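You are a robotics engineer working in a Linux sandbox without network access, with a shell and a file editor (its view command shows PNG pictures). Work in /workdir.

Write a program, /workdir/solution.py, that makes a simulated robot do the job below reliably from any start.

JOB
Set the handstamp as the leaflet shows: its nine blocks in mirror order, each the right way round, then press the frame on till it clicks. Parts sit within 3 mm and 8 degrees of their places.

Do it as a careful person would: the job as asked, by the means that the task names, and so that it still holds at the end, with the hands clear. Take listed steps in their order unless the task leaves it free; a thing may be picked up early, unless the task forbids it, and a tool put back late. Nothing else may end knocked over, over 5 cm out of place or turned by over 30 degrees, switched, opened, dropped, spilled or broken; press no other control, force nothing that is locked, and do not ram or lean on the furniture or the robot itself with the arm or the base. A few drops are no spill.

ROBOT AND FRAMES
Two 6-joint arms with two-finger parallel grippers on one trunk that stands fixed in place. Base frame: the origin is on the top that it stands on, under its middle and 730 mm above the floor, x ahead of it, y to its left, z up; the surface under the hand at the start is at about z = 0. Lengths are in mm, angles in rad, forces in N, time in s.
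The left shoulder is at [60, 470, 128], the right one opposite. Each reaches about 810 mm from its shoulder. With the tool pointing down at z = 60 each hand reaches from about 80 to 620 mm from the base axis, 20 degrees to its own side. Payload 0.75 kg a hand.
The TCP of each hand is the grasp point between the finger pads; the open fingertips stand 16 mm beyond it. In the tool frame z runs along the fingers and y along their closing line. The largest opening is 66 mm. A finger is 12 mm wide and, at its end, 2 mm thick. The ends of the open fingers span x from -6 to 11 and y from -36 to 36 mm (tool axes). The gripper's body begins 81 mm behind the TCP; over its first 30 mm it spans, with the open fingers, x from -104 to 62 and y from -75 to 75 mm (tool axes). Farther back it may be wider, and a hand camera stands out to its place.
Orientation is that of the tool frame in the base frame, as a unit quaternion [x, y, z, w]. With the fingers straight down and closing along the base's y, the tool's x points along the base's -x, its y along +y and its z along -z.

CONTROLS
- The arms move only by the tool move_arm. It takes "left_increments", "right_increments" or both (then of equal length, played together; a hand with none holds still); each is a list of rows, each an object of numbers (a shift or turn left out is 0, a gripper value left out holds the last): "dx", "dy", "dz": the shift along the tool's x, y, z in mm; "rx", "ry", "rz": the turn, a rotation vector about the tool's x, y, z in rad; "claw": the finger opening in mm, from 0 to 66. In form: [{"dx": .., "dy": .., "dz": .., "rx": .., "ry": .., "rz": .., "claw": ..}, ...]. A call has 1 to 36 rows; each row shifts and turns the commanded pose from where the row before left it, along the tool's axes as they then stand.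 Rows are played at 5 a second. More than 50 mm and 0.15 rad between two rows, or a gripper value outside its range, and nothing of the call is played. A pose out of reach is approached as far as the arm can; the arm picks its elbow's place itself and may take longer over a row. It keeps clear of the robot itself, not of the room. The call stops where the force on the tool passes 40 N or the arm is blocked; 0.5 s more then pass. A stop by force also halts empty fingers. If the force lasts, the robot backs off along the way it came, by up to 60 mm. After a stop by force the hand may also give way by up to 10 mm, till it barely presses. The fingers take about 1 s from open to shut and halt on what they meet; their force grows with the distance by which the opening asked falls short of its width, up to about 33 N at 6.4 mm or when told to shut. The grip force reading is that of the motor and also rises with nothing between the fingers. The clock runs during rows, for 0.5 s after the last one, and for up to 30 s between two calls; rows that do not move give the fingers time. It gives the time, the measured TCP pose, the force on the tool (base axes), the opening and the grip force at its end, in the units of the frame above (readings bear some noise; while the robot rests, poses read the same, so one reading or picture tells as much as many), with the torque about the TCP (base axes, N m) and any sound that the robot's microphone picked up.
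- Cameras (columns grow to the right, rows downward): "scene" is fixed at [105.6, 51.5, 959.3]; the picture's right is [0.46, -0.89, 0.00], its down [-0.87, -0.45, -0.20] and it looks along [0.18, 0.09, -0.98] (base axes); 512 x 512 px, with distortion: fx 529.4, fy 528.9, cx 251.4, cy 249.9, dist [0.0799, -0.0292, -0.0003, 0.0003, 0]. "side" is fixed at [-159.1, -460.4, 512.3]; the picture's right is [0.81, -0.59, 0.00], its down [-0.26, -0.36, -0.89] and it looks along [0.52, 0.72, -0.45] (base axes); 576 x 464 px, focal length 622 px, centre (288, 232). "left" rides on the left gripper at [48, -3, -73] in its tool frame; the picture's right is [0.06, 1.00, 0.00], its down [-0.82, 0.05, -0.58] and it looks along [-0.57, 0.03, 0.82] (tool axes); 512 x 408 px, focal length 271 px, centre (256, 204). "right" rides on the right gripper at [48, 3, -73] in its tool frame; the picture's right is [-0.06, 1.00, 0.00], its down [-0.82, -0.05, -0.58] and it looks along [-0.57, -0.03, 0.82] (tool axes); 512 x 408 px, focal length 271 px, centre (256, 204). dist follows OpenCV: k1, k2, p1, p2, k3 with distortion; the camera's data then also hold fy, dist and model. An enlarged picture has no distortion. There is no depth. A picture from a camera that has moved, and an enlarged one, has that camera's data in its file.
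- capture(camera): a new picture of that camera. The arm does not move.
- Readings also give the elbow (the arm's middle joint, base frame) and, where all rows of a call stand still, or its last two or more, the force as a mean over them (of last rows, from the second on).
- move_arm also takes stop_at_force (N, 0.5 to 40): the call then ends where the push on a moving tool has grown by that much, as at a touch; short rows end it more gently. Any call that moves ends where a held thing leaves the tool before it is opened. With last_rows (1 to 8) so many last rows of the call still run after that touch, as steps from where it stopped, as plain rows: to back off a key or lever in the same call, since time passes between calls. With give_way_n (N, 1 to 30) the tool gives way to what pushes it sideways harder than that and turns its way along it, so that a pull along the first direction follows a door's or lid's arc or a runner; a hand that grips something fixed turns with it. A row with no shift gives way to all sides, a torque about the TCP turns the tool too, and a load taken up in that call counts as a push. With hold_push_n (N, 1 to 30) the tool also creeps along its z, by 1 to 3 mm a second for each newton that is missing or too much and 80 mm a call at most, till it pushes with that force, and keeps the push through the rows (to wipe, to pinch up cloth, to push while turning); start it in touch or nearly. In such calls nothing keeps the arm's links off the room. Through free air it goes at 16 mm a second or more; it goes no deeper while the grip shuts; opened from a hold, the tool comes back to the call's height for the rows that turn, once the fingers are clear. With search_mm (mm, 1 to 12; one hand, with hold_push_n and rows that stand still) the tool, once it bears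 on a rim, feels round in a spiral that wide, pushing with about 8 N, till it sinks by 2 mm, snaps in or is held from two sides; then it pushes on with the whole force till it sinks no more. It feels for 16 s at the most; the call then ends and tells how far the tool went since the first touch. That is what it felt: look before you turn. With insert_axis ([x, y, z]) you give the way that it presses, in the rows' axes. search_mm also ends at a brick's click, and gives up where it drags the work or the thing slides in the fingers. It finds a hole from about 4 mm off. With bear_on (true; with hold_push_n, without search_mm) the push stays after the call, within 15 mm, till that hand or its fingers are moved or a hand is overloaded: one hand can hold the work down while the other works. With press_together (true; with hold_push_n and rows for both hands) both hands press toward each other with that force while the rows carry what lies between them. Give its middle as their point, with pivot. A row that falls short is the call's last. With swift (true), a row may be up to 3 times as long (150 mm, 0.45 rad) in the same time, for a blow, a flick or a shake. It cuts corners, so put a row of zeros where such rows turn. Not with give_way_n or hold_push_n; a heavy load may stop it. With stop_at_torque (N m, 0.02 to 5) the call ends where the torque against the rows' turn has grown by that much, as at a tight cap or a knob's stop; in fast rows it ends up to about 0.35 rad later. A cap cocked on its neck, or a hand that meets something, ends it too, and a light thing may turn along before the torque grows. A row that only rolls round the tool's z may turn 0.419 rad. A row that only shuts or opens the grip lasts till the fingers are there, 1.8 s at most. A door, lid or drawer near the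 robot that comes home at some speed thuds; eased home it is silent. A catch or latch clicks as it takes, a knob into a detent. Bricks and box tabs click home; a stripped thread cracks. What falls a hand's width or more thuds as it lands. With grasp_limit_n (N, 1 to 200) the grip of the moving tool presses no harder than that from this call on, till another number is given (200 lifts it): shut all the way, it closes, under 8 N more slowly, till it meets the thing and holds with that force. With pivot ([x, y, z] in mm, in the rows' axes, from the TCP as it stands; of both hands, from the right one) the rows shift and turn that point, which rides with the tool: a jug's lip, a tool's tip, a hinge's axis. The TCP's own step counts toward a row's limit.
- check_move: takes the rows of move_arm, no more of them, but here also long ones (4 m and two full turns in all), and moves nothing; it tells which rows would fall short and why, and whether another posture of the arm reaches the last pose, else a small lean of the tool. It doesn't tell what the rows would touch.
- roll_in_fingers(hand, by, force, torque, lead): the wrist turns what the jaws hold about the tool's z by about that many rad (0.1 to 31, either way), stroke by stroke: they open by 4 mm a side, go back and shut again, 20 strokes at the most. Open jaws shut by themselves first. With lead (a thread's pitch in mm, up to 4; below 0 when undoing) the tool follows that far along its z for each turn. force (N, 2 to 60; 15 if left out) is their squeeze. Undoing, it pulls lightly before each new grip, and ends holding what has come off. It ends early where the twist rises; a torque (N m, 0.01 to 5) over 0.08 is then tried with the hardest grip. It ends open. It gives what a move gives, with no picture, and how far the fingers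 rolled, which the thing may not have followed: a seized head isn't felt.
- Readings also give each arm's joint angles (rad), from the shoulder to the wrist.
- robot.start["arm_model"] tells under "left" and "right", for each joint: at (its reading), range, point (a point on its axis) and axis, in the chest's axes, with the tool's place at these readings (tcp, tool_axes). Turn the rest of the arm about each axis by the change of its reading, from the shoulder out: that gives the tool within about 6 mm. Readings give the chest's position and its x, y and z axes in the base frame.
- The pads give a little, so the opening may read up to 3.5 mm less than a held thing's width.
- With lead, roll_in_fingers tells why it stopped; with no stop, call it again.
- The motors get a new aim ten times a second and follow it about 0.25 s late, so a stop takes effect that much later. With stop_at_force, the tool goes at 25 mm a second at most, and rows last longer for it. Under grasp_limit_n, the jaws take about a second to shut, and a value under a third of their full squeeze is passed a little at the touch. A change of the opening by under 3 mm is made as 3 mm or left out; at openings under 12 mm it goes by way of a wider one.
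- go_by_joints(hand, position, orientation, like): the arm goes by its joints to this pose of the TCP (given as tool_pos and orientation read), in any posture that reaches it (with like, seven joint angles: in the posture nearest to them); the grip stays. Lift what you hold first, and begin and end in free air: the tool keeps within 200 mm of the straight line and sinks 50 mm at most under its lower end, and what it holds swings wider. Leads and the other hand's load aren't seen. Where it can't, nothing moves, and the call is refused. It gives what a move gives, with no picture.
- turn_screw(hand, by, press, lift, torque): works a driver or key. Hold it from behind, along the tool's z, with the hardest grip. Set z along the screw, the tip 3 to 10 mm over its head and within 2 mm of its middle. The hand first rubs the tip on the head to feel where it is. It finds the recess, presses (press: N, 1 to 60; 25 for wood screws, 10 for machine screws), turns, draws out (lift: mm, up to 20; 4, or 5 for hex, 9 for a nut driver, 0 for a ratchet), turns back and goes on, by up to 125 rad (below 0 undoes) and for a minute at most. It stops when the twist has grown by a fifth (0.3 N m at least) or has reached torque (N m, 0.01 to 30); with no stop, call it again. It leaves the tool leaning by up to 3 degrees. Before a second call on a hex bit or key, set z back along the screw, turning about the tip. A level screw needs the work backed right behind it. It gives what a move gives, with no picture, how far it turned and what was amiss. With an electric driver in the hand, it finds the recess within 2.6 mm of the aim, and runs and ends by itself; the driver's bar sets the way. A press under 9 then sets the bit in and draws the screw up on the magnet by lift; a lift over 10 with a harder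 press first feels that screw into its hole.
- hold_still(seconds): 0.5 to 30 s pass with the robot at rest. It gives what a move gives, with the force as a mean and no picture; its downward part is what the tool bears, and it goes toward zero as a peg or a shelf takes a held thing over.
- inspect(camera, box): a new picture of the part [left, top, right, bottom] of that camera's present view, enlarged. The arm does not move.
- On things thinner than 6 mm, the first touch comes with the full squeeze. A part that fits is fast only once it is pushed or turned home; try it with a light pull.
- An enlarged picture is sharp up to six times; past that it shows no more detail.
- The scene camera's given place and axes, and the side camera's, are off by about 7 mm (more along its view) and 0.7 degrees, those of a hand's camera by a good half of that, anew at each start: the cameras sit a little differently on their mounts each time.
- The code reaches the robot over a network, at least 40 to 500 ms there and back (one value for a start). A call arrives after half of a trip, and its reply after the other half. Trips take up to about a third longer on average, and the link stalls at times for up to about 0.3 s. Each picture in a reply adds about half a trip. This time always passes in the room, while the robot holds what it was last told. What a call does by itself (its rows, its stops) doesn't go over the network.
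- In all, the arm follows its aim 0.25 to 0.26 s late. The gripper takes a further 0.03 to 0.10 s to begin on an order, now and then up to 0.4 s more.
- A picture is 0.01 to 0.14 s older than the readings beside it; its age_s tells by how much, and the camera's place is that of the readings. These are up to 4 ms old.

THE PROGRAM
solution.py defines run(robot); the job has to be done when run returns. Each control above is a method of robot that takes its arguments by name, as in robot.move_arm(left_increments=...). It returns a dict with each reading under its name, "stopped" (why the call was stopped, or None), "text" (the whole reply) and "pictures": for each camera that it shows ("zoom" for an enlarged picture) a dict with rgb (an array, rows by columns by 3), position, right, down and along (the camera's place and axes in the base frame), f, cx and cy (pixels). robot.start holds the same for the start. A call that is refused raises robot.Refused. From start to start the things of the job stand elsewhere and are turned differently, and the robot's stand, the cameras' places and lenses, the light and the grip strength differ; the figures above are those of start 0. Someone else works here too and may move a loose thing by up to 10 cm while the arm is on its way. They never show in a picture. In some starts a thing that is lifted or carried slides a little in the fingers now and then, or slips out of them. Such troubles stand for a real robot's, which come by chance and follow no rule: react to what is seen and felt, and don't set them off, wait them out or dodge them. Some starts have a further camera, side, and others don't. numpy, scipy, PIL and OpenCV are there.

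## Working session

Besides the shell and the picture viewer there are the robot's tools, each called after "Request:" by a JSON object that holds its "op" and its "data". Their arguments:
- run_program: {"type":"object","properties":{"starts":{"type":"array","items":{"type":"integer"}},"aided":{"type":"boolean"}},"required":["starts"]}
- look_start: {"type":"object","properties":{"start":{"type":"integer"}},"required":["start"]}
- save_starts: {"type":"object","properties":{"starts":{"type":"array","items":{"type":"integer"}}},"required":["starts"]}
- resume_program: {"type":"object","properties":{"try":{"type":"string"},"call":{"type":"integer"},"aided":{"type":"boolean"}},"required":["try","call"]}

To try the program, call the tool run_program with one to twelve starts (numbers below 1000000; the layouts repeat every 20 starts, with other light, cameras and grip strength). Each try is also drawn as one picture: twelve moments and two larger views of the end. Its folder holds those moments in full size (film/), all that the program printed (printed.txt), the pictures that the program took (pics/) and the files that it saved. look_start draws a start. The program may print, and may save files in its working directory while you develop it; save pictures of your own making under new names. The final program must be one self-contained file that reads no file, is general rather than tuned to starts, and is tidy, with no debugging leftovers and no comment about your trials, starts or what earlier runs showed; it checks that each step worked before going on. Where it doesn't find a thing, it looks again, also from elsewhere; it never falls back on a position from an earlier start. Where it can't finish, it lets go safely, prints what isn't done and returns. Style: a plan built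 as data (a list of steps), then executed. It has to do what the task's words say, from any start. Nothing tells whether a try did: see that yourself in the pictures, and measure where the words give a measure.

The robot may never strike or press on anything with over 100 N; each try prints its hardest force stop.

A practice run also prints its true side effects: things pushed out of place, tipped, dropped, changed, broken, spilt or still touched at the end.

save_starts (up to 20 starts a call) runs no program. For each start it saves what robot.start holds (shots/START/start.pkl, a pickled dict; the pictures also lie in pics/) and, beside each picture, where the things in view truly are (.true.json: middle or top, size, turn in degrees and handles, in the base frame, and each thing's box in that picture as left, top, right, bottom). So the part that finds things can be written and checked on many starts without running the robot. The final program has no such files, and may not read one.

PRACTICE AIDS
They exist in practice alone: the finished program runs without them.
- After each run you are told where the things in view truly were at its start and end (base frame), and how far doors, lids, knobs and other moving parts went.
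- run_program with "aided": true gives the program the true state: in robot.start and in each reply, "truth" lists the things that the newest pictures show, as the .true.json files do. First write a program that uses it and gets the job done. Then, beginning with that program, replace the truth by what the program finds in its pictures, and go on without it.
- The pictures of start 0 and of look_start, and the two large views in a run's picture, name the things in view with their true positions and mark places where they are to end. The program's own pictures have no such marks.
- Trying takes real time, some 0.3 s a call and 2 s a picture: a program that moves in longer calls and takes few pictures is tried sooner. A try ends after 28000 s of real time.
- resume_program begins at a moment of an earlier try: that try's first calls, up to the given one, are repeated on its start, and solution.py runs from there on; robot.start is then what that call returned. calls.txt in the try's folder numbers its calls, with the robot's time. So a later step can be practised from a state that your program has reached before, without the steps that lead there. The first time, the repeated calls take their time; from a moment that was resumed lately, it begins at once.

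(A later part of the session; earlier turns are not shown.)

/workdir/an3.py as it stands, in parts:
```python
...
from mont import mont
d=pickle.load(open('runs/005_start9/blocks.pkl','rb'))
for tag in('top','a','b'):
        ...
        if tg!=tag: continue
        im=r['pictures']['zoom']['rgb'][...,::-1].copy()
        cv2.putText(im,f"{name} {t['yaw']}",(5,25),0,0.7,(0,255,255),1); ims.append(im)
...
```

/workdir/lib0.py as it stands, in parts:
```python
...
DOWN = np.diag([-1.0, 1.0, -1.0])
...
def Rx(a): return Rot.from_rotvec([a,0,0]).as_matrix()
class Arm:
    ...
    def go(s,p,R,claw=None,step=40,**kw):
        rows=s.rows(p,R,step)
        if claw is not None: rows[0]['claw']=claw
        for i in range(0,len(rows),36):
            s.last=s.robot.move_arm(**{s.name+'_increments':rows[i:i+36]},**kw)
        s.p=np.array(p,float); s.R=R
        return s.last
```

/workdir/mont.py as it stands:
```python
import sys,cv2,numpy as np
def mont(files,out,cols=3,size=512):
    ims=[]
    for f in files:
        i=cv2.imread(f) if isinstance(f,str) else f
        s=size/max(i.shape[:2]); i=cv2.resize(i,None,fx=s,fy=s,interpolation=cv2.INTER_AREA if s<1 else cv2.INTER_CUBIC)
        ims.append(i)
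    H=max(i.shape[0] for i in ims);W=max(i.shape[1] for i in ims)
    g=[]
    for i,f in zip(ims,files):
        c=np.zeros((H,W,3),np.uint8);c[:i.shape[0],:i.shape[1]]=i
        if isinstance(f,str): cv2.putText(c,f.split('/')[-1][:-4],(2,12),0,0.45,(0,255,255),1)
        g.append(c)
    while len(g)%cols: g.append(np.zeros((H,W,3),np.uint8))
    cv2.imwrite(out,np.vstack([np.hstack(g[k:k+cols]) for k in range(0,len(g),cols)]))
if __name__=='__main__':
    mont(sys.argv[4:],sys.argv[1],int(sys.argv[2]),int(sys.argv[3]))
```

View /workdir/v/top.png

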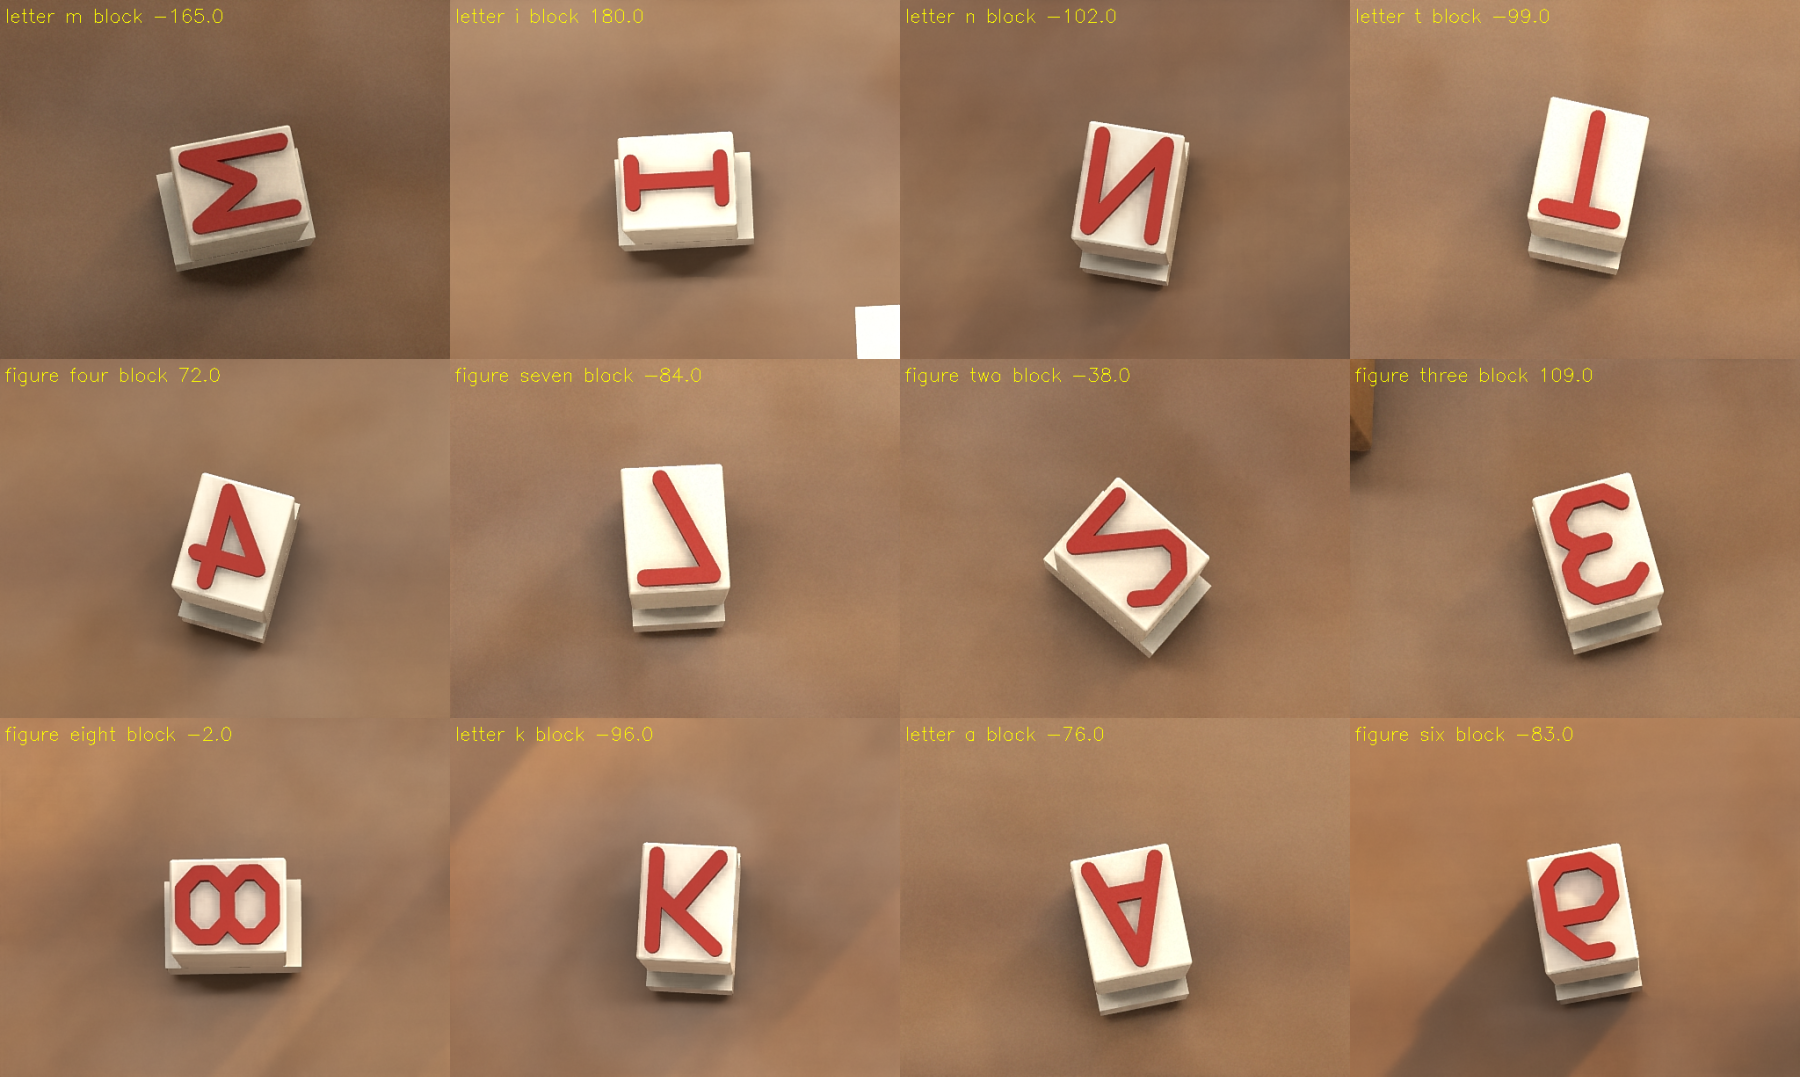

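View /workdir/v/a.png

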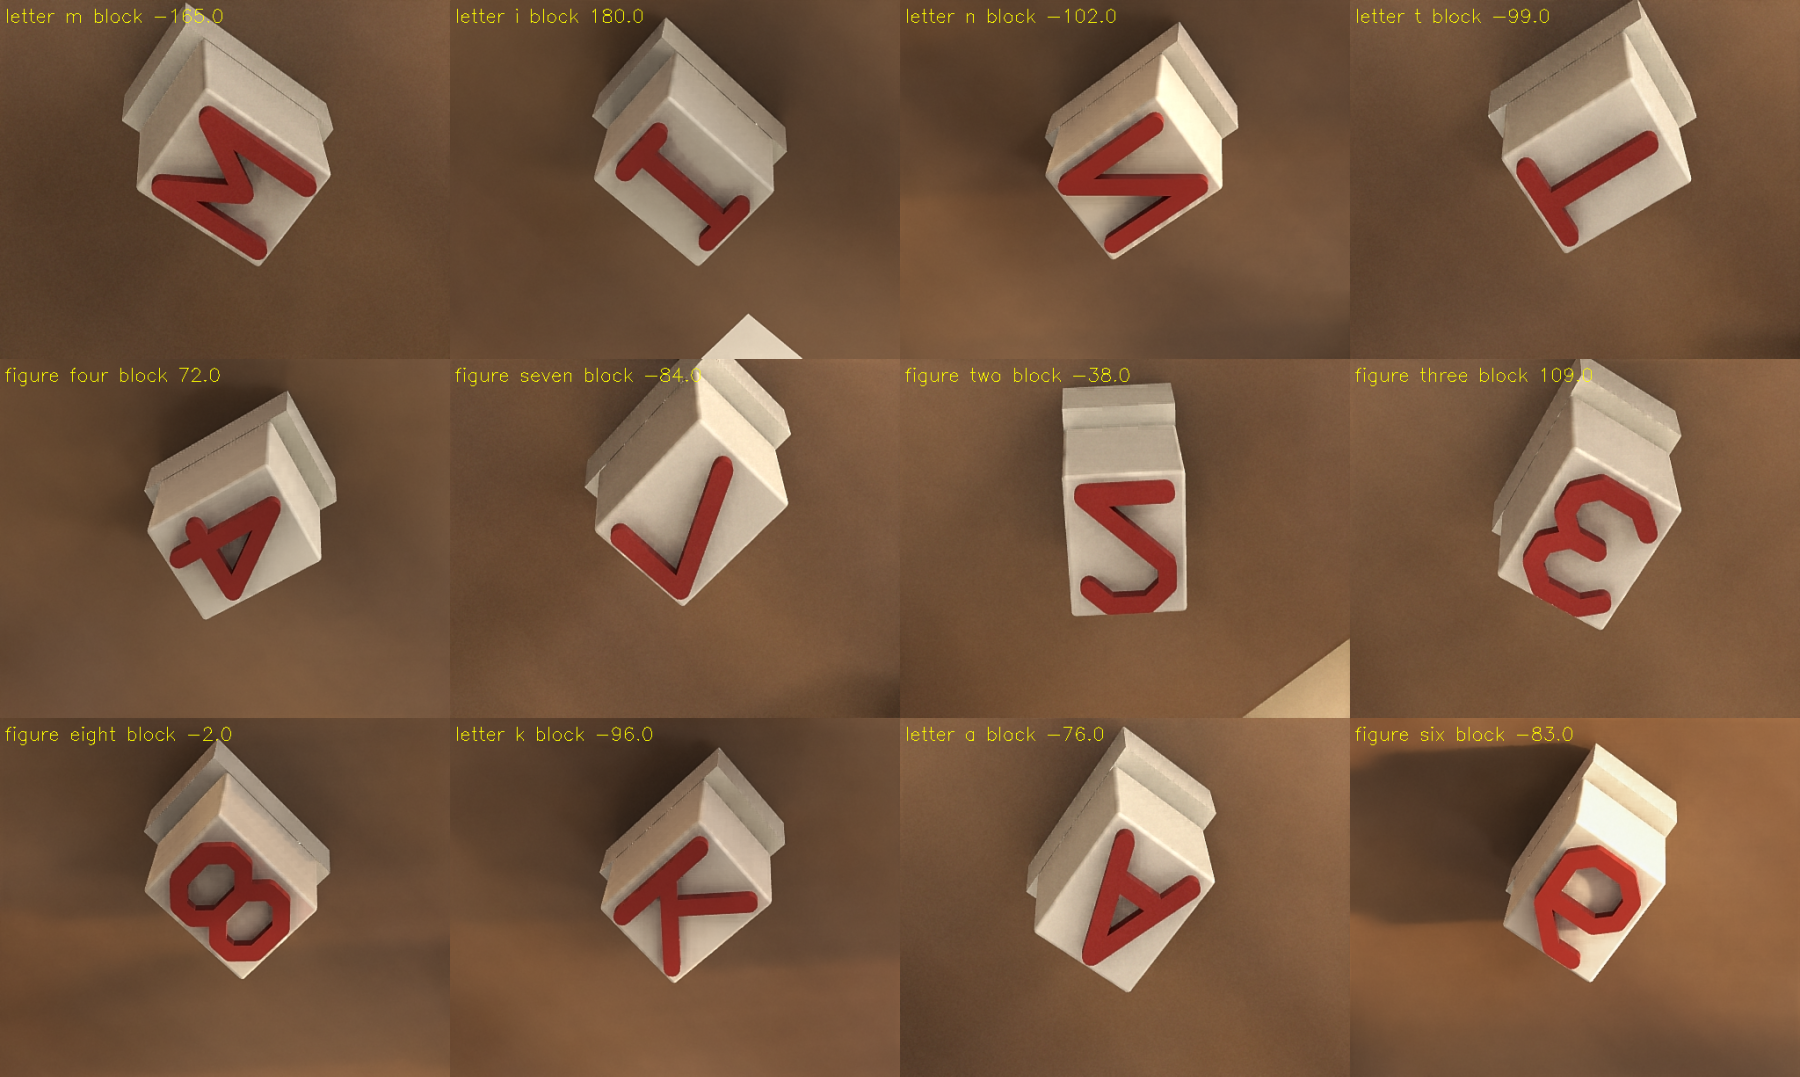

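```bash
cd /workdir; cat > vis0.py <<'EOF'
import numpy as np, cv2
from scipy.spatial.transform import Rotation as Rot
from scipy.ndimage import gaussian_filter1d
def rot(v): return Rot.from_rotvec(v).as_matrix()
def logR(R): return Rot.from_matrix(R).as_rotvec()
def pose(p=(0,0,0),R=None):
    T=np.eye(4);T[:3,3]=p
    if R is not None:T[:3,:3]=R
    return T
def inv(T): return pose(-T[:3,:3].T@T[:3,3],T[:3,:3].T)
def app(T,X): return np.asarray(X,float)@T[:3,:3].T+T[:3,3]
def Rz(a): return rot([0,0,a])
class Shot:
    def __init__(s,pic):
        s.rgb=np.asarray(pic['rgb']); s.img=s.rgb.astype(np.float32)
        R=Rot.from_matrix(np.c_[pic['right'],pic['down'],pic['along']]).as_matrix()
        s.T=pose(pic['position'],R); s.f=pic['f']; s.c=np.array([pic['cx'],pic['cy']])
        s.size=np.array(s.rgb.shape[1::-1])
    def pix(s,X):
        Y=app(inv(s.T),X); return s.f*Y[...,:2]/np.maximum(Y[...,2:],1e-3)+s.c
    def ray(s,uv):
        uv=np.asarray(uv,float)
        d=np.concatenate([(uv-s.c)/s.f,np.ones(uv.shape[:-1]+(1,))],-1); return d@s.T[:3,:3].T
    def on_plane(s,uv,z,T=np.eye(4)):
        o=app(inv(T),s.T[:3,3]); d=s.ray(uv)@T[:3,:3]
        return o+d*((z-o[2])/d[...,2:])
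    def at(s,uv,img=None):
        uv=(uv-0.5).astype(np.float32)
        return cv2.remap(s.img if img is None else img,uv[...,0],uv[...,1],cv2.INTER_LINEAR,borderMode=cv2.BORDER_REPLICATE)
def redness(a):
    l=np.log(a+12); return l[...,0]-2*l[...,1]+l[...,2]
def hidden(o,X,boxes,eps=0.15):
    out=np.zeros(len(X),bool)
    for lo,hi in boxes:
        d=X-o; d=np.where(abs(d)<1e-9,1e-9,d)
        a=(np.array(lo)+eps-o)/d;b=(np.array(hi)-eps-o)/d
        t0=np.minimum(a,b).max(1);t1=np.maximum(a,b).min(1)
        out|=(t0<t1)&(t0<1)&(t1>0)
    return out
def measure(shot,X,D,reach,along=0.4):
    """X, D world points/tangents. returns uv, normal, offset px, strength"""
    uv=shot.pix(X); t=shot.pix(X+D*along)-uv
    n=np.c_[-t[:,1],t[:,0]]; n/=np.linalg.norm(n,axis=1,keepdims=True)+1e-9
    S=np.arange(-reach-3,reach+3.01,0.5)
    prof=sum(shot.at(uv[:,None]+n[:,None]*S[:,None]+k*t[:,None]) for k in(-1,-.5,0,.5,1))/5
    d=gaussian_filter1d(prof,1.6,axis=1,order=1)*2
    g=np.linalg.norm(d,axis=2)/(prof.mean(2)+25)
    pk=(g[:,1:-1]>g[:,:-2])&(g[:,1:-1]>=g[:,2:])&(abs(S[1:-1])<=reach)
    sc=np.where(pk,np.sqrt(g[:,1:-1])*np.exp(-0.5*(S[1:-1]/reach)**2),0)
    k=sc.argmax(1)+1;i=np.arange(len(X))
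    a,b,c=g[i,k-1],g[i,k],g[i,k+1]
    off=S[k]+0.25*(a-c)/np.minimum(a-2*b+c,-1e-9)
    ok=(sc.max(1)>0)&(uv>3).all(1)&(uv<shot.size-3).all(1)
    return uv,n,off,np.where(ok,b,0)
def seg(a,b,step=1.0,trim=0.7):
    a=np.array(a,float);b=np.array(b,float);L=np.linalg.norm(b-a);d=(b-a)/L
    return a,b,d,L
EOF
cat > fitblock.py <<'EOF'
import pickle
from vis0 import *
from scipy.optimize import least_squares
from mont import mont
np.set_printoptions(precision=3,suppress=True,linewidth=200)
d=pickle.load(open('runs/005_start9/blocks.pkl','rb'))
def edges(g):
    fx,fy,fz,sx,sy,sz=g
    E=[]
    def box(hx,hy,z0,z1,bottom,tag):
        c=[(hx,hy),(-hx,hy),(-hx,-hy),(hx,-hy)]
        nr=[(0,1,0),(-1,0,0),(0,-1,0),(1,0,0)]
        for i in range(4):
            a,b=c[i],c[(i+1)%4]
            E.append(((*a,z1),(*b,z1),nr[i],(0,0,1)))
            if bottom:E.append(((*a,z0),(*b,z0),nr[i],(0,0,-1)))
            E.append(((*a,z0),(*a,z1),nr[i],nr[i-1]))
    box(fx,fy,0,fz,True,0);box(sx,sy,fz,sz,False,1)
    u=np.linspace(.12,.88,10)[:,None]
    X=np.vstack([np.array(a)*(1-u)+np.array(b)*u for a,b,_,_ in E])
    D=np.vstack([np.tile((np.array(b)-a)/np.linalg.norm(np.array(b)-a),(10,1)) for a,b,_,_ in E])
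    N1=np.repeat([e[2] for e in E],10,0);N2=np.repeat([e[3] for e in E],10,0)
    return X,D,N1,N2,[((-fx,-fy,0),(fx,fy,fz)),((-sx,-sy,0),(sx,sy,sz))]
def vis(g,shot,T):
    X,D,N1,N2,bx=edges(g);o=app(inv(T),shot.T[:3,3]);v=o-X;v/=np.linalg.norm(v,axis=1)[:,None]
    f1=(v*N1).sum(1);f2=(v*N2).sum(1)
    return (f1*f2<0)&~hidden(o,X,bx,0.05)&(np.maximum(f1,f2)>0.05)
def mv(T,x): return T@pose(np.array([0,0,15])-rot(x[3:])@[0,0,15]+x[:3],rot(x[3:]))
g=np.array([6,9.5,9,6,7.5,25.])
S=[];P=[]
for name,t,tg,arm,r in d:
    s=Shot(r['pictures']['zoom']);T=pose([*t['centre'][:2],10],Rz(np.radians(t['yaw'])))
    m=(s.img[...,2]/(s.img[...,0]+1)>0.68)|(redness(s.img)>0.4)
    n,l,st,ce=cv2.connectedComponentsWithStats(m.astype(np.uint8));k=1+st[1:,4].argmax()
    X=edges(g)[0]
    for it in range(4):
        h=cv2.convexHull(s.pix(app(T,X)).astype(np.float32));M=cv2.moments(h);c=np.array([M['m10'],M['m01']])/M['m00']
        hh=cv2.convexHull(np.argwhere(l==k)[:,::-1].astype(np.float32));M2=cv2.moments(hh);c2=np.array([M2['m10'],M2['m01']])/M2['m00']
        T[:3,3]+=s.on_plane(c2,23)-s.on_plane(c,23)
    S.append(s);P.append(T)
def meas(g,s,T,reach):
    X,D,*_=edges(g);v=vis(g,s,T)
    uv,n,off,w=measure(s,app(T,X[v]),D[v]@T[:3,:3].T,reach)
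    ok=w>0.03;idx=np.flatnonzero(v)[ok]
    return idx,(uv+n*off[:,None])[ok],n[ok]
for reach in(16,12,8,5):
  for i,s in enumerate(S):
    idx,q,n=meas(g,s,P[i],reach);X=edges(g)[0][idx]
    x=least_squares(lambda x:np.r_[((s.pix(app(mv(P[i],x),X))-q)*n).sum(1),x[3:]*30],np.zeros(6),loss='cauchy',f_scale=reach/4).x
    P[i]=mv(P[i],x)
from scipy.sparse import lil_matrix
for reach in(6,4,3,3):
    M=[meas(g,s,T,reach) for s,T in zip(S,P)]
    free=[0,2,3,4,5]
    def res(x):
        gg=g.copy();gg[free]+=x[:5];X=edges(gg)[0]
        return np.concatenate([((s.pix(app(mv(T,x[5+6*i:11+6*i]),X[m[0]]))-m[1])*m[2]).sum(1) for i,(s,T,m) in enumerate(zip(S,P,M))])
    sp=lil_matrix((sum(len(m[0]) for m in M),5+6*len(S)));k=0
    for i,m in enumerate(M): sp[k:k+len(m[0]),:5]=1;sp[k:k+len(m[0]),5+6*i:11+6*i]=1;k+=len(m[0])
    o=least_squares(res,np.zeros(5+6*len(S)),loss='soft_l1',f_scale=0.5,jac_sparsity=sp,x_scale='jac',max_nfev=60)
    g[free]+=o.x[:5];P=[mv(T,o.x[5+6*i:11+6*i]) for i,T in enumerate(P)]
    print(g,np.median(abs(o.fun)))
ims=[];rect=[]
for (name,t,tg,arm,r),s,T in zip(d,S,P):
    T0=pose([*t['centre'][:2],10],Rz(np.radians(t['yaw'])))
    print(name,tg,arm,T[:3,3]-T0[:3,3],np.degrees(logR(T[:3,:3]@T0[:3,:3].T)))
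    im=s.rgb[...,::-1].copy();X=edges(g)[0]
    for u in s.pix(app(T,X[vis(g,s,T)])): cv2.circle(im,tuple(((u-.5)*16).astype(int)),24,(0,255,0),-1,cv2.LINE_AA,4)
    ims.append(im)
    if tg=='top':
        xs,ys=np.meshgrid(np.arange(-7,7,1/30)+1/60,-np.arange(-8.5,8.5,1/30)-1/60)
        im=s.at(s.pix(app(T,np.stack([xs,ys,0*xs+g[5]+1.2],-1))))[...,::-1].astype(np.uint8).copy()
        for x in range(-6,7):cv2.line(im,(210+30*x,0),(210+30*x,600),(255,200,0) if x%2==0 else (255,230,200),1)
        for y in range(-8,9):cv2.line(im,(0,255+30*y),(600,255+30*y),(255,200,0) if y%2==0 else (255,230,200),1)
        rect.append(im)
mont(ims[:12],'v/a.png',4,450);mont(rect,'v/b.png',4,510)
pickle.dump((g,P),open('blockfit.pkl','wb'))
EOF
python3 fitblock.py
```

```text
[ 5.991  9.5    8.312  5.917  7.312 23.606] 0.16459222511629779
[ 5.99   9.5    8.292  5.906  7.304 23.466] 0.14275721282067025
[ 5.993  9.5    8.336  5.894  7.302 23.618] 0.13583881964837416
[ 5.991  9.5    8.345  5.893  7.3   23.638] 0.1367311608229847
letter m block top left [-0.407 -8.025 -0.893] [-3.994 -2.367 -0.17 ]
letter m block a left [-3.009 -5.545  6.899] [-1.54  -1.033 -1.28 ]
letter m block b left [-3.865 -5.235  8.056] [-3.571 -0.041 -0.841]
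letter i block top right [ 29.068   9.429 146.668] [ 2.26   5.746 -1.247]
letter i block a right [ 3.868 -2.327 -2.289] [ 0.598  1.217 -0.568]
letter i block b right [-5.137 -6.415 -2.729] [ 0.708  1.433 -0.631]
letter n block top right [-2.343 -3.962 -0.56 ] [ 1.035  1.015 -0.596]
letter n block a right [ 3.722 -3.027 -2.378] [ 0.288  1.102 -0.546]
letter n block b right [-5.422 -6.554 -1.682] [-0.179  1.263 -0.556]
letter t block top left [ 0.057 -8.811  7.156] [-3.152  0.518  0.531]
letter t block a left [-5.367 -6.001  6.737] [-2.045  0.631 -0.255]
letter t block b left [-6.117 -6.135  6.611] [-2.331  0.833 -0.348]
figure four block top right [-2.127 -3.792 -1.165] [ 1.066  0.78  -0.246]
figure four block a right [ 3.908 -2.066 -2.442] [ 0.564  1.032 -0.595]
figure four block b right [-5.381 -5.654 -2.188] [ 0.299  1.207 -0.595]
figure seven block top left [-0.518 -8.956  8.05 ] [-3.138  0.732  0.302]
figure seven block a left [-5.005 -2.995 -0.563] [-1.864  3.829  0.595]
figure seven block b left [-5.325 -7.097  2.046] [-0.133  1.435 -0.321]
figure two block top left [ 2.162 -7.439  4.145] [-1.104 -2.511 -0.318]
figure two block a left [-2.293 -5.945  7.599] [-1.359 -0.997 -0.692]
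figure two block b left [-2.894 -6.096  6.271] [-2.442 -0.079 -0.672]
figure three block top left [-0.694 -8.536  5.258] [-3.431 -0.434 -0.163]
figure three block a left [-4.718 -5.605  6.373] [-2.232  0.611 -1.074]
figure three block b left [-5.226 -5.662  6.937] [-2.504  0.633 -0.822]
figure eight block top right [ 26.607   8.388 136.953] [ 6.716  6.181 -1.329]
figure eight block a right [ 3.656 -2.468 -2.555] [ 0.419  1.141 -0.653]
figure eight block b right [-5.913 -5.922 -1.792] [-0.459  1.222 -0.674]
letter k block top right [-2.124 -2.998 -2.805] [ 1.282  0.431 -0.579]
letter k block a right [ 3.254 -1.493 -2.787] [ 0.586  0.879 -0.577]
letter k block b right [-5.662 -5.049 -2.674] [ 0.245  1.045 -0.466]
letter a block top left [ 0.063 -9.258  4.307] [-3.331 -0.72   0.626]
letter a block a left [-5.07  -6.307  6.361] [-2.203  0.446 -0.392]
letter a block b left [-5.85  -6.428  6.441] [-2.429  0.331 -0.107]
figure six block top right [-2.148 -3.051  0.152] [ 0.659  1.446 -0.621]
figure six block a right [ 3.49  -2.241 -2.499] [ 0.438  0.833 -0.609]
figure six block b right [-5.975 -5.734 -2.476] [ 0.135  0.921 -0.389]
```

View /workdir/v/b.png

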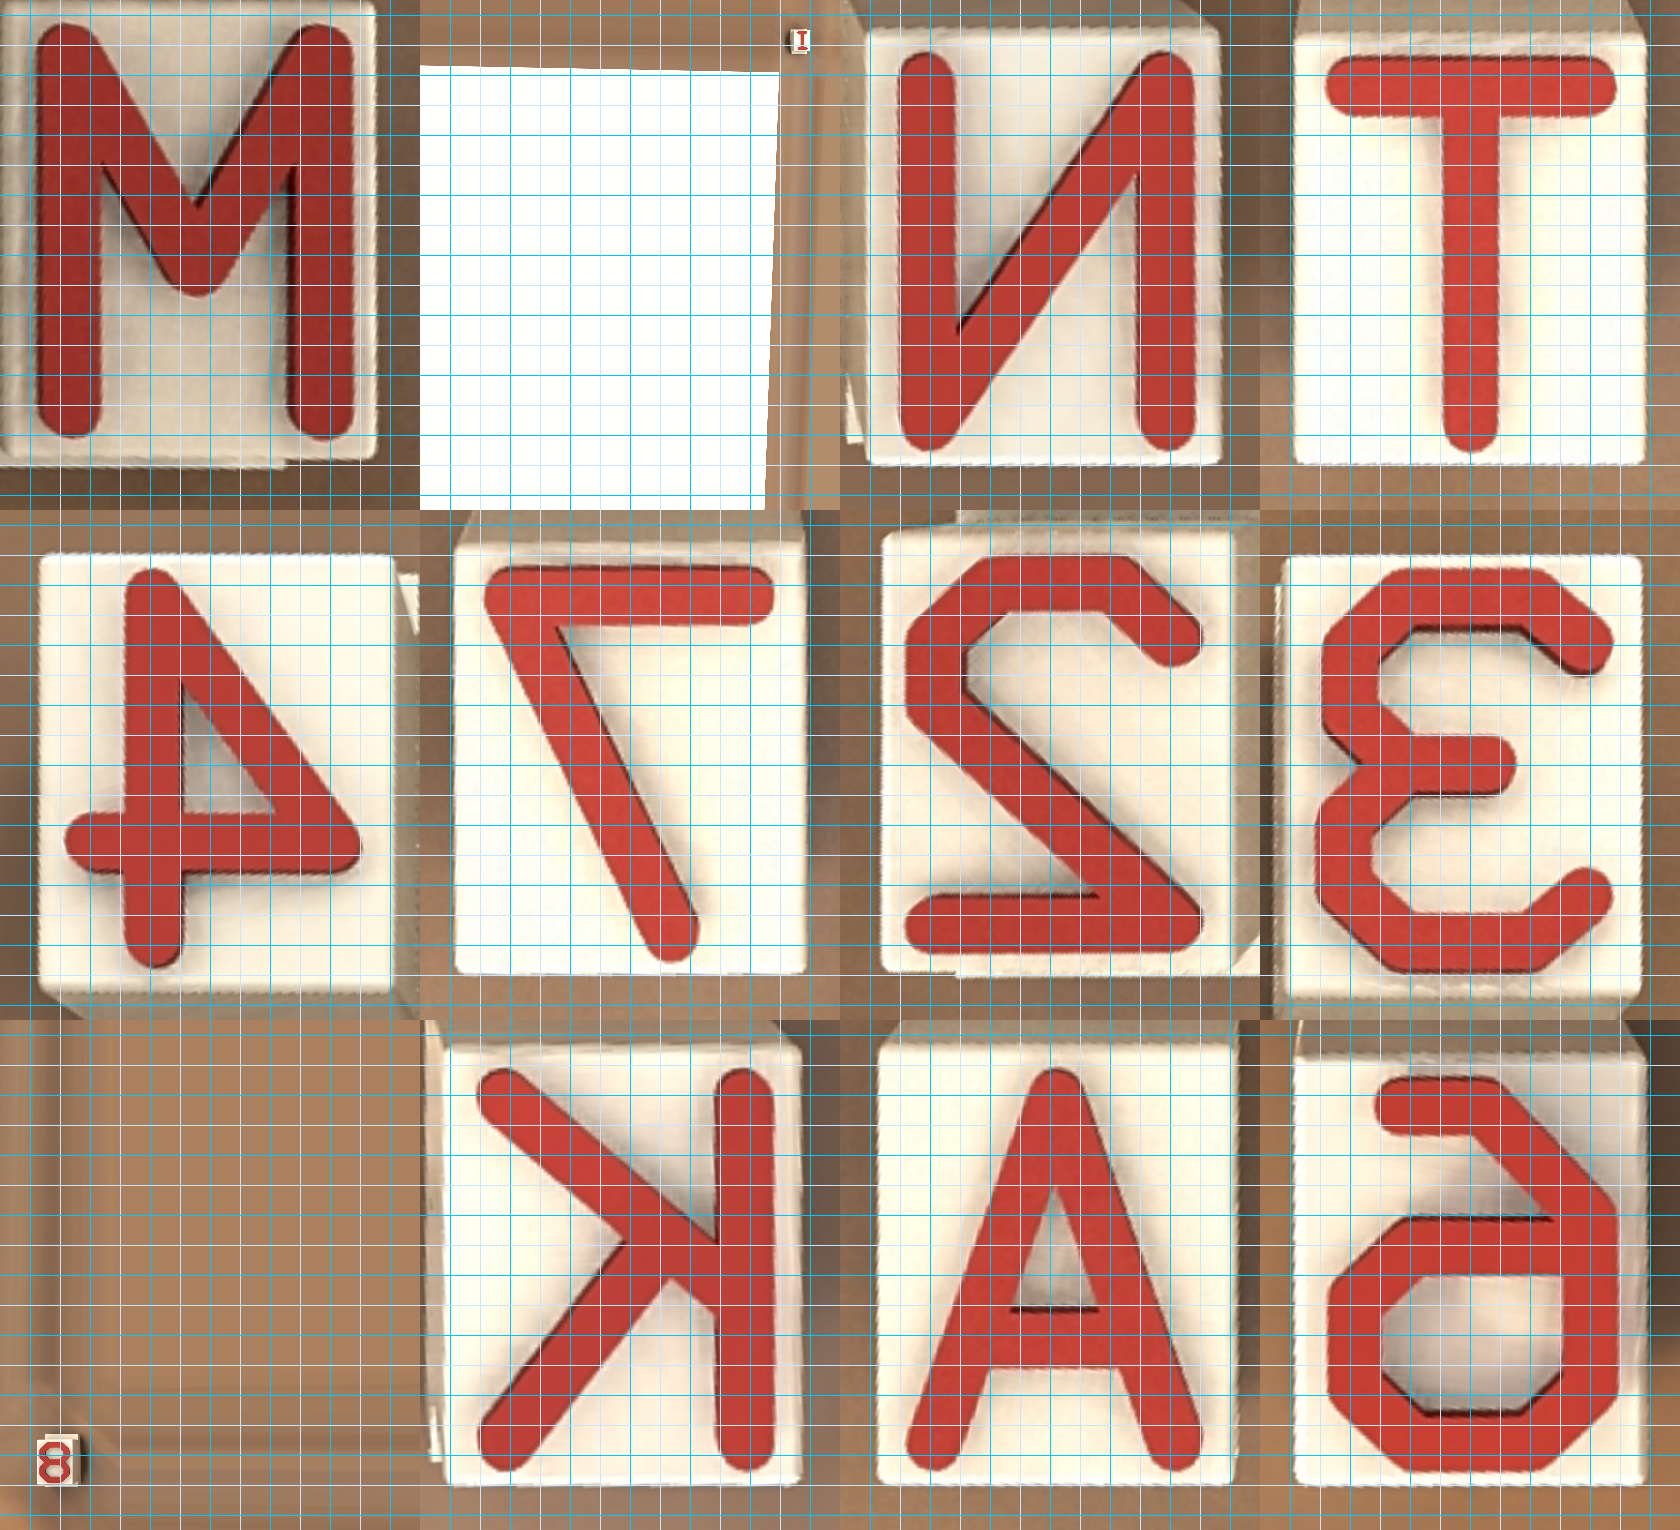

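```bash
cd /workdir; cat lib0.py > solution.py; cat >> solution.py <<'EOF'
def proj(pic,P):
    d=np.array(P,float)-pic['position']
    z=d@pic['along']
    return np.array([pic['cx']+pic['f']*(d@pic['right'])/z,pic['cy']+pic['f']*(d@pic['down'])/z])
def zoom(robot,cam,c,half,W=512,H=408):
    hx=half; hy=half*H/W
    x=min(max(c[0],hx),W-hx); y=min(max(c[1],hy),H-hy)
    return robot.inspect(camera=cam,box=[int(x-hx),int(y-hy),int(x+hx),int(y+hy)])
def run(robot):
    T={t['name']:t for t in robot.start['truth']}
    L=Arm(robot,'left'); R=Arm(robot,'right')
    out=[]
    def keep(tag,z): out.append((tag,{k:v for k,v in z.items() if k!='truth'})); return z
    L.go([300,330,200],DOWN); R.go([300,-330,200],DOWN)
    h=np.array(T['type holder']['centre']); f=np.array(T['retaining frame']['centre'])
    sc=robot.start['pictures']['scene']
    for dy in(-50,50):
        keep('scene_h',zoom(robot,'scene',proj(sc,h+[0,dy,20]),43,512,512))
        keep('scene_f',zoom(robot,'scene',proj(sc,f+[0,dy,0]),43,512,512))
    # fingers against the bare top
    R.go([130,-200,60],Rz(np.pi/2)@DOWN)
    for w in(66,50,36,24,15,0):
        R.go(R.p,R.R,claw=w); robot.hold_still(seconds=1)
        keep(f'fing{w}',robot.capture(camera='right'))
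        keep(f'fingz{w}',zoom(robot,'right',[256,190],120))
    R.go([130,-200,150],DOWN,claw=66)
    # the right fingers seen by the left camera
    R.go([250,-20,170],DOWN,claw=24)
    L.go([250,130,200],Rx(-0.95)@Rz(-np.pi/2)@DOWN)
    for yaw in(0,np.pi/4,np.pi/2,-np.pi/2):
        R.go([250,-20,170],Rz(yaw)@DOWN)
        r=keep('side',robot.capture(camera='left'))
        keep('sidez',zoom(robot,'left',proj(r['pictures']['left'],R.p+[0,0,20]),90))
    L.go([250,300,220],DOWN)
    R.go(R.p,DOWN,claw=66)
    for yaw,dx,dy,z in((0,10,0,150),(0,10,-55,105),(0,10,55,105),(np.pi/2,0,-50,100),(np.pi/2,0,0,100),(np.pi/2,0,60,100),(-np.pi/2,0,50,100),(-np.pi/2,0,0,100),(-np.pi/2,0,-60,100),(0.8,0,70,100),(-0.8,0,-70,100)):
        R.go([h[0]+dx,h[1]+dy,z],Rz(yaw)@DOWN)
        keep('h',robot.capture(camera='right'))
        keep('hz',zoom(robot,'right',[256,110],120))
    yf=np.radians(T['retaining frame']['yaw']+90)
    for yaw,dx,dy,z in((0,10,0,130),(0,15,-70,70),(0,15,70,70),(np.pi/2,0,-50,70),(np.pi/2,0,0,70),(np.pi/2,0,80,70),(-np.pi/2,0,50,70),(-np.pi/2,0,-80,70)):
        R.go(np.r_[f[:2],z]+Rz(yf)@[dx,dy,0],Rz(yaw+yf)@DOWN)
        keep('f',robot.capture(camera='right'))
        keep('fz',zoom(robot,'right',[256,110],120))
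    pickle.dump((out,T),open('views.pkl','wb'))
EOF
```

```text
(no output)
```

Request:
{"op": "run_program", "data": {"starts": [2], "aided": true}}

```text
start 2: the program ran to its end; ended at 127 s after 105 calls; force stops 0; side effects: none; picture: runs/006_start2/film.png
truly, at the start (base frame, mm): letter m block middle [282.0, 252.0, 23.0], turned -74.0 degrees; letter i block middle [257.0, -76.0, 23.0], turned -5.0 degrees; letter n block middle [210.0, -134.0, 23.0], turned 164.0 degrees; letter t block middle [205.0, 245.0, 23.0], turned -99.0 degrees; figure four block middle [270.0, -165.0, 23.0], turned -79.0 degrees; figure seven block middle [200.0, 170.0, 23.0], turned 91.0 degrees; figure two block middle [270.0, 300.0, 23.0], turned -80.0 degrees; figure three block middle [270.0, 190.0, 23.0], turned -8.0 degrees; figure eight block middle [205.0, -165.0, 23.0], turned -87.0 degrees; retaining frame middle [328.0, -31.0, 15.0], turned 90.0 degrees; letter a block middle [205.0, 300.0, 23.0], turned -76.0 degrees; letter k block middle [270.0, -220.0, 23.0], turned -96.0 degrees; figure six block middle [205.0, -220.0, 23.0], turned -83.0 degrees; handstamp leaflet middle [556.0, -36.0, 133.0], turned -84.0 degrees; type holder middle [220.0, 40.0, 40.0], turned -90.0 degrees; type board middle [280.0, 40.0, 27.0], turned -90.0 degrees
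truly, at the end (base frame, mm): letter m block middle [282.0, 252.0, 23.0], turned -74.0 degrees; letter i block middle [257.0, -76.0, 23.0], turned -5.0 degrees; letter n block middle [210.0, -134.0, 23.0], turned 164.0 degrees; letter t block middle [205.0, 245.0, 23.0], turned -99.0 degrees; figure four block middle [270.0, -165.0, 23.0], turned -79.0 degrees; figure seven block middle [200.0, 170.0, 23.0], turned 91.0 degrees; figure two block middle [270.0, 300.0, 23.0], turned -80.0 degrees; figure three block middle [270.0, 190.0, 23.0], turned -8.0 degrees; figure eight block middle [205.0, -165.0, 23.0], turned -87.0 degrees; retaining frame middle [328.0, -31.0, 15.0], turned 90.0 degrees; letter k block middle [270.0, -220.0, 23.0], turned -96.0 degrees; figure six block middle [205.0, -220.0, 23.0], turned -83.0 degrees; letter a block middle [205.0, 300.0, 23.0], turned -76.0 degrees; type board middle [280.0, 40.0, 27.0], turned -90.0 degrees; type holder middle [220.0, 40.0, 40.0], turned -90.0 degrees; handstamp leaflet middle [556.0, -36.0, 133.0], turned -84.0 degrees
```

```bash
cd /workdir; cat > an4.py <<'EOF'
import pickle,numpy as np,cv2
from mont import mont
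d,T=pickle.load(open('runs/006_start2/views.pkl','rb'))
def ims(f):
    o=[]
    for k,(tag,r) in enumerate(d):
        if f(tag):
            im=list(r['pictures'].values())[0]['rgb'][...,::-1].copy()
            cv2.putText(im,f"{k} {tag} {r.get('right_grip_width')}",(5,20),0,0.6,(0,255,255),1);o.append(im)
    return o
mont(ims(lambda t:t.startswith('side')),'v/a.png',4,450)
mont(ims(lambda t:t.startswith('fing')),'v/b.png',4,450)
mont(ims(lambda t:t=='h'),'v/c.png',4,450)
mont(ims(lambda t:t=='f'),'v/d.png',4,450)
EOF
python3 an4.py
```

```text
(no output)
```

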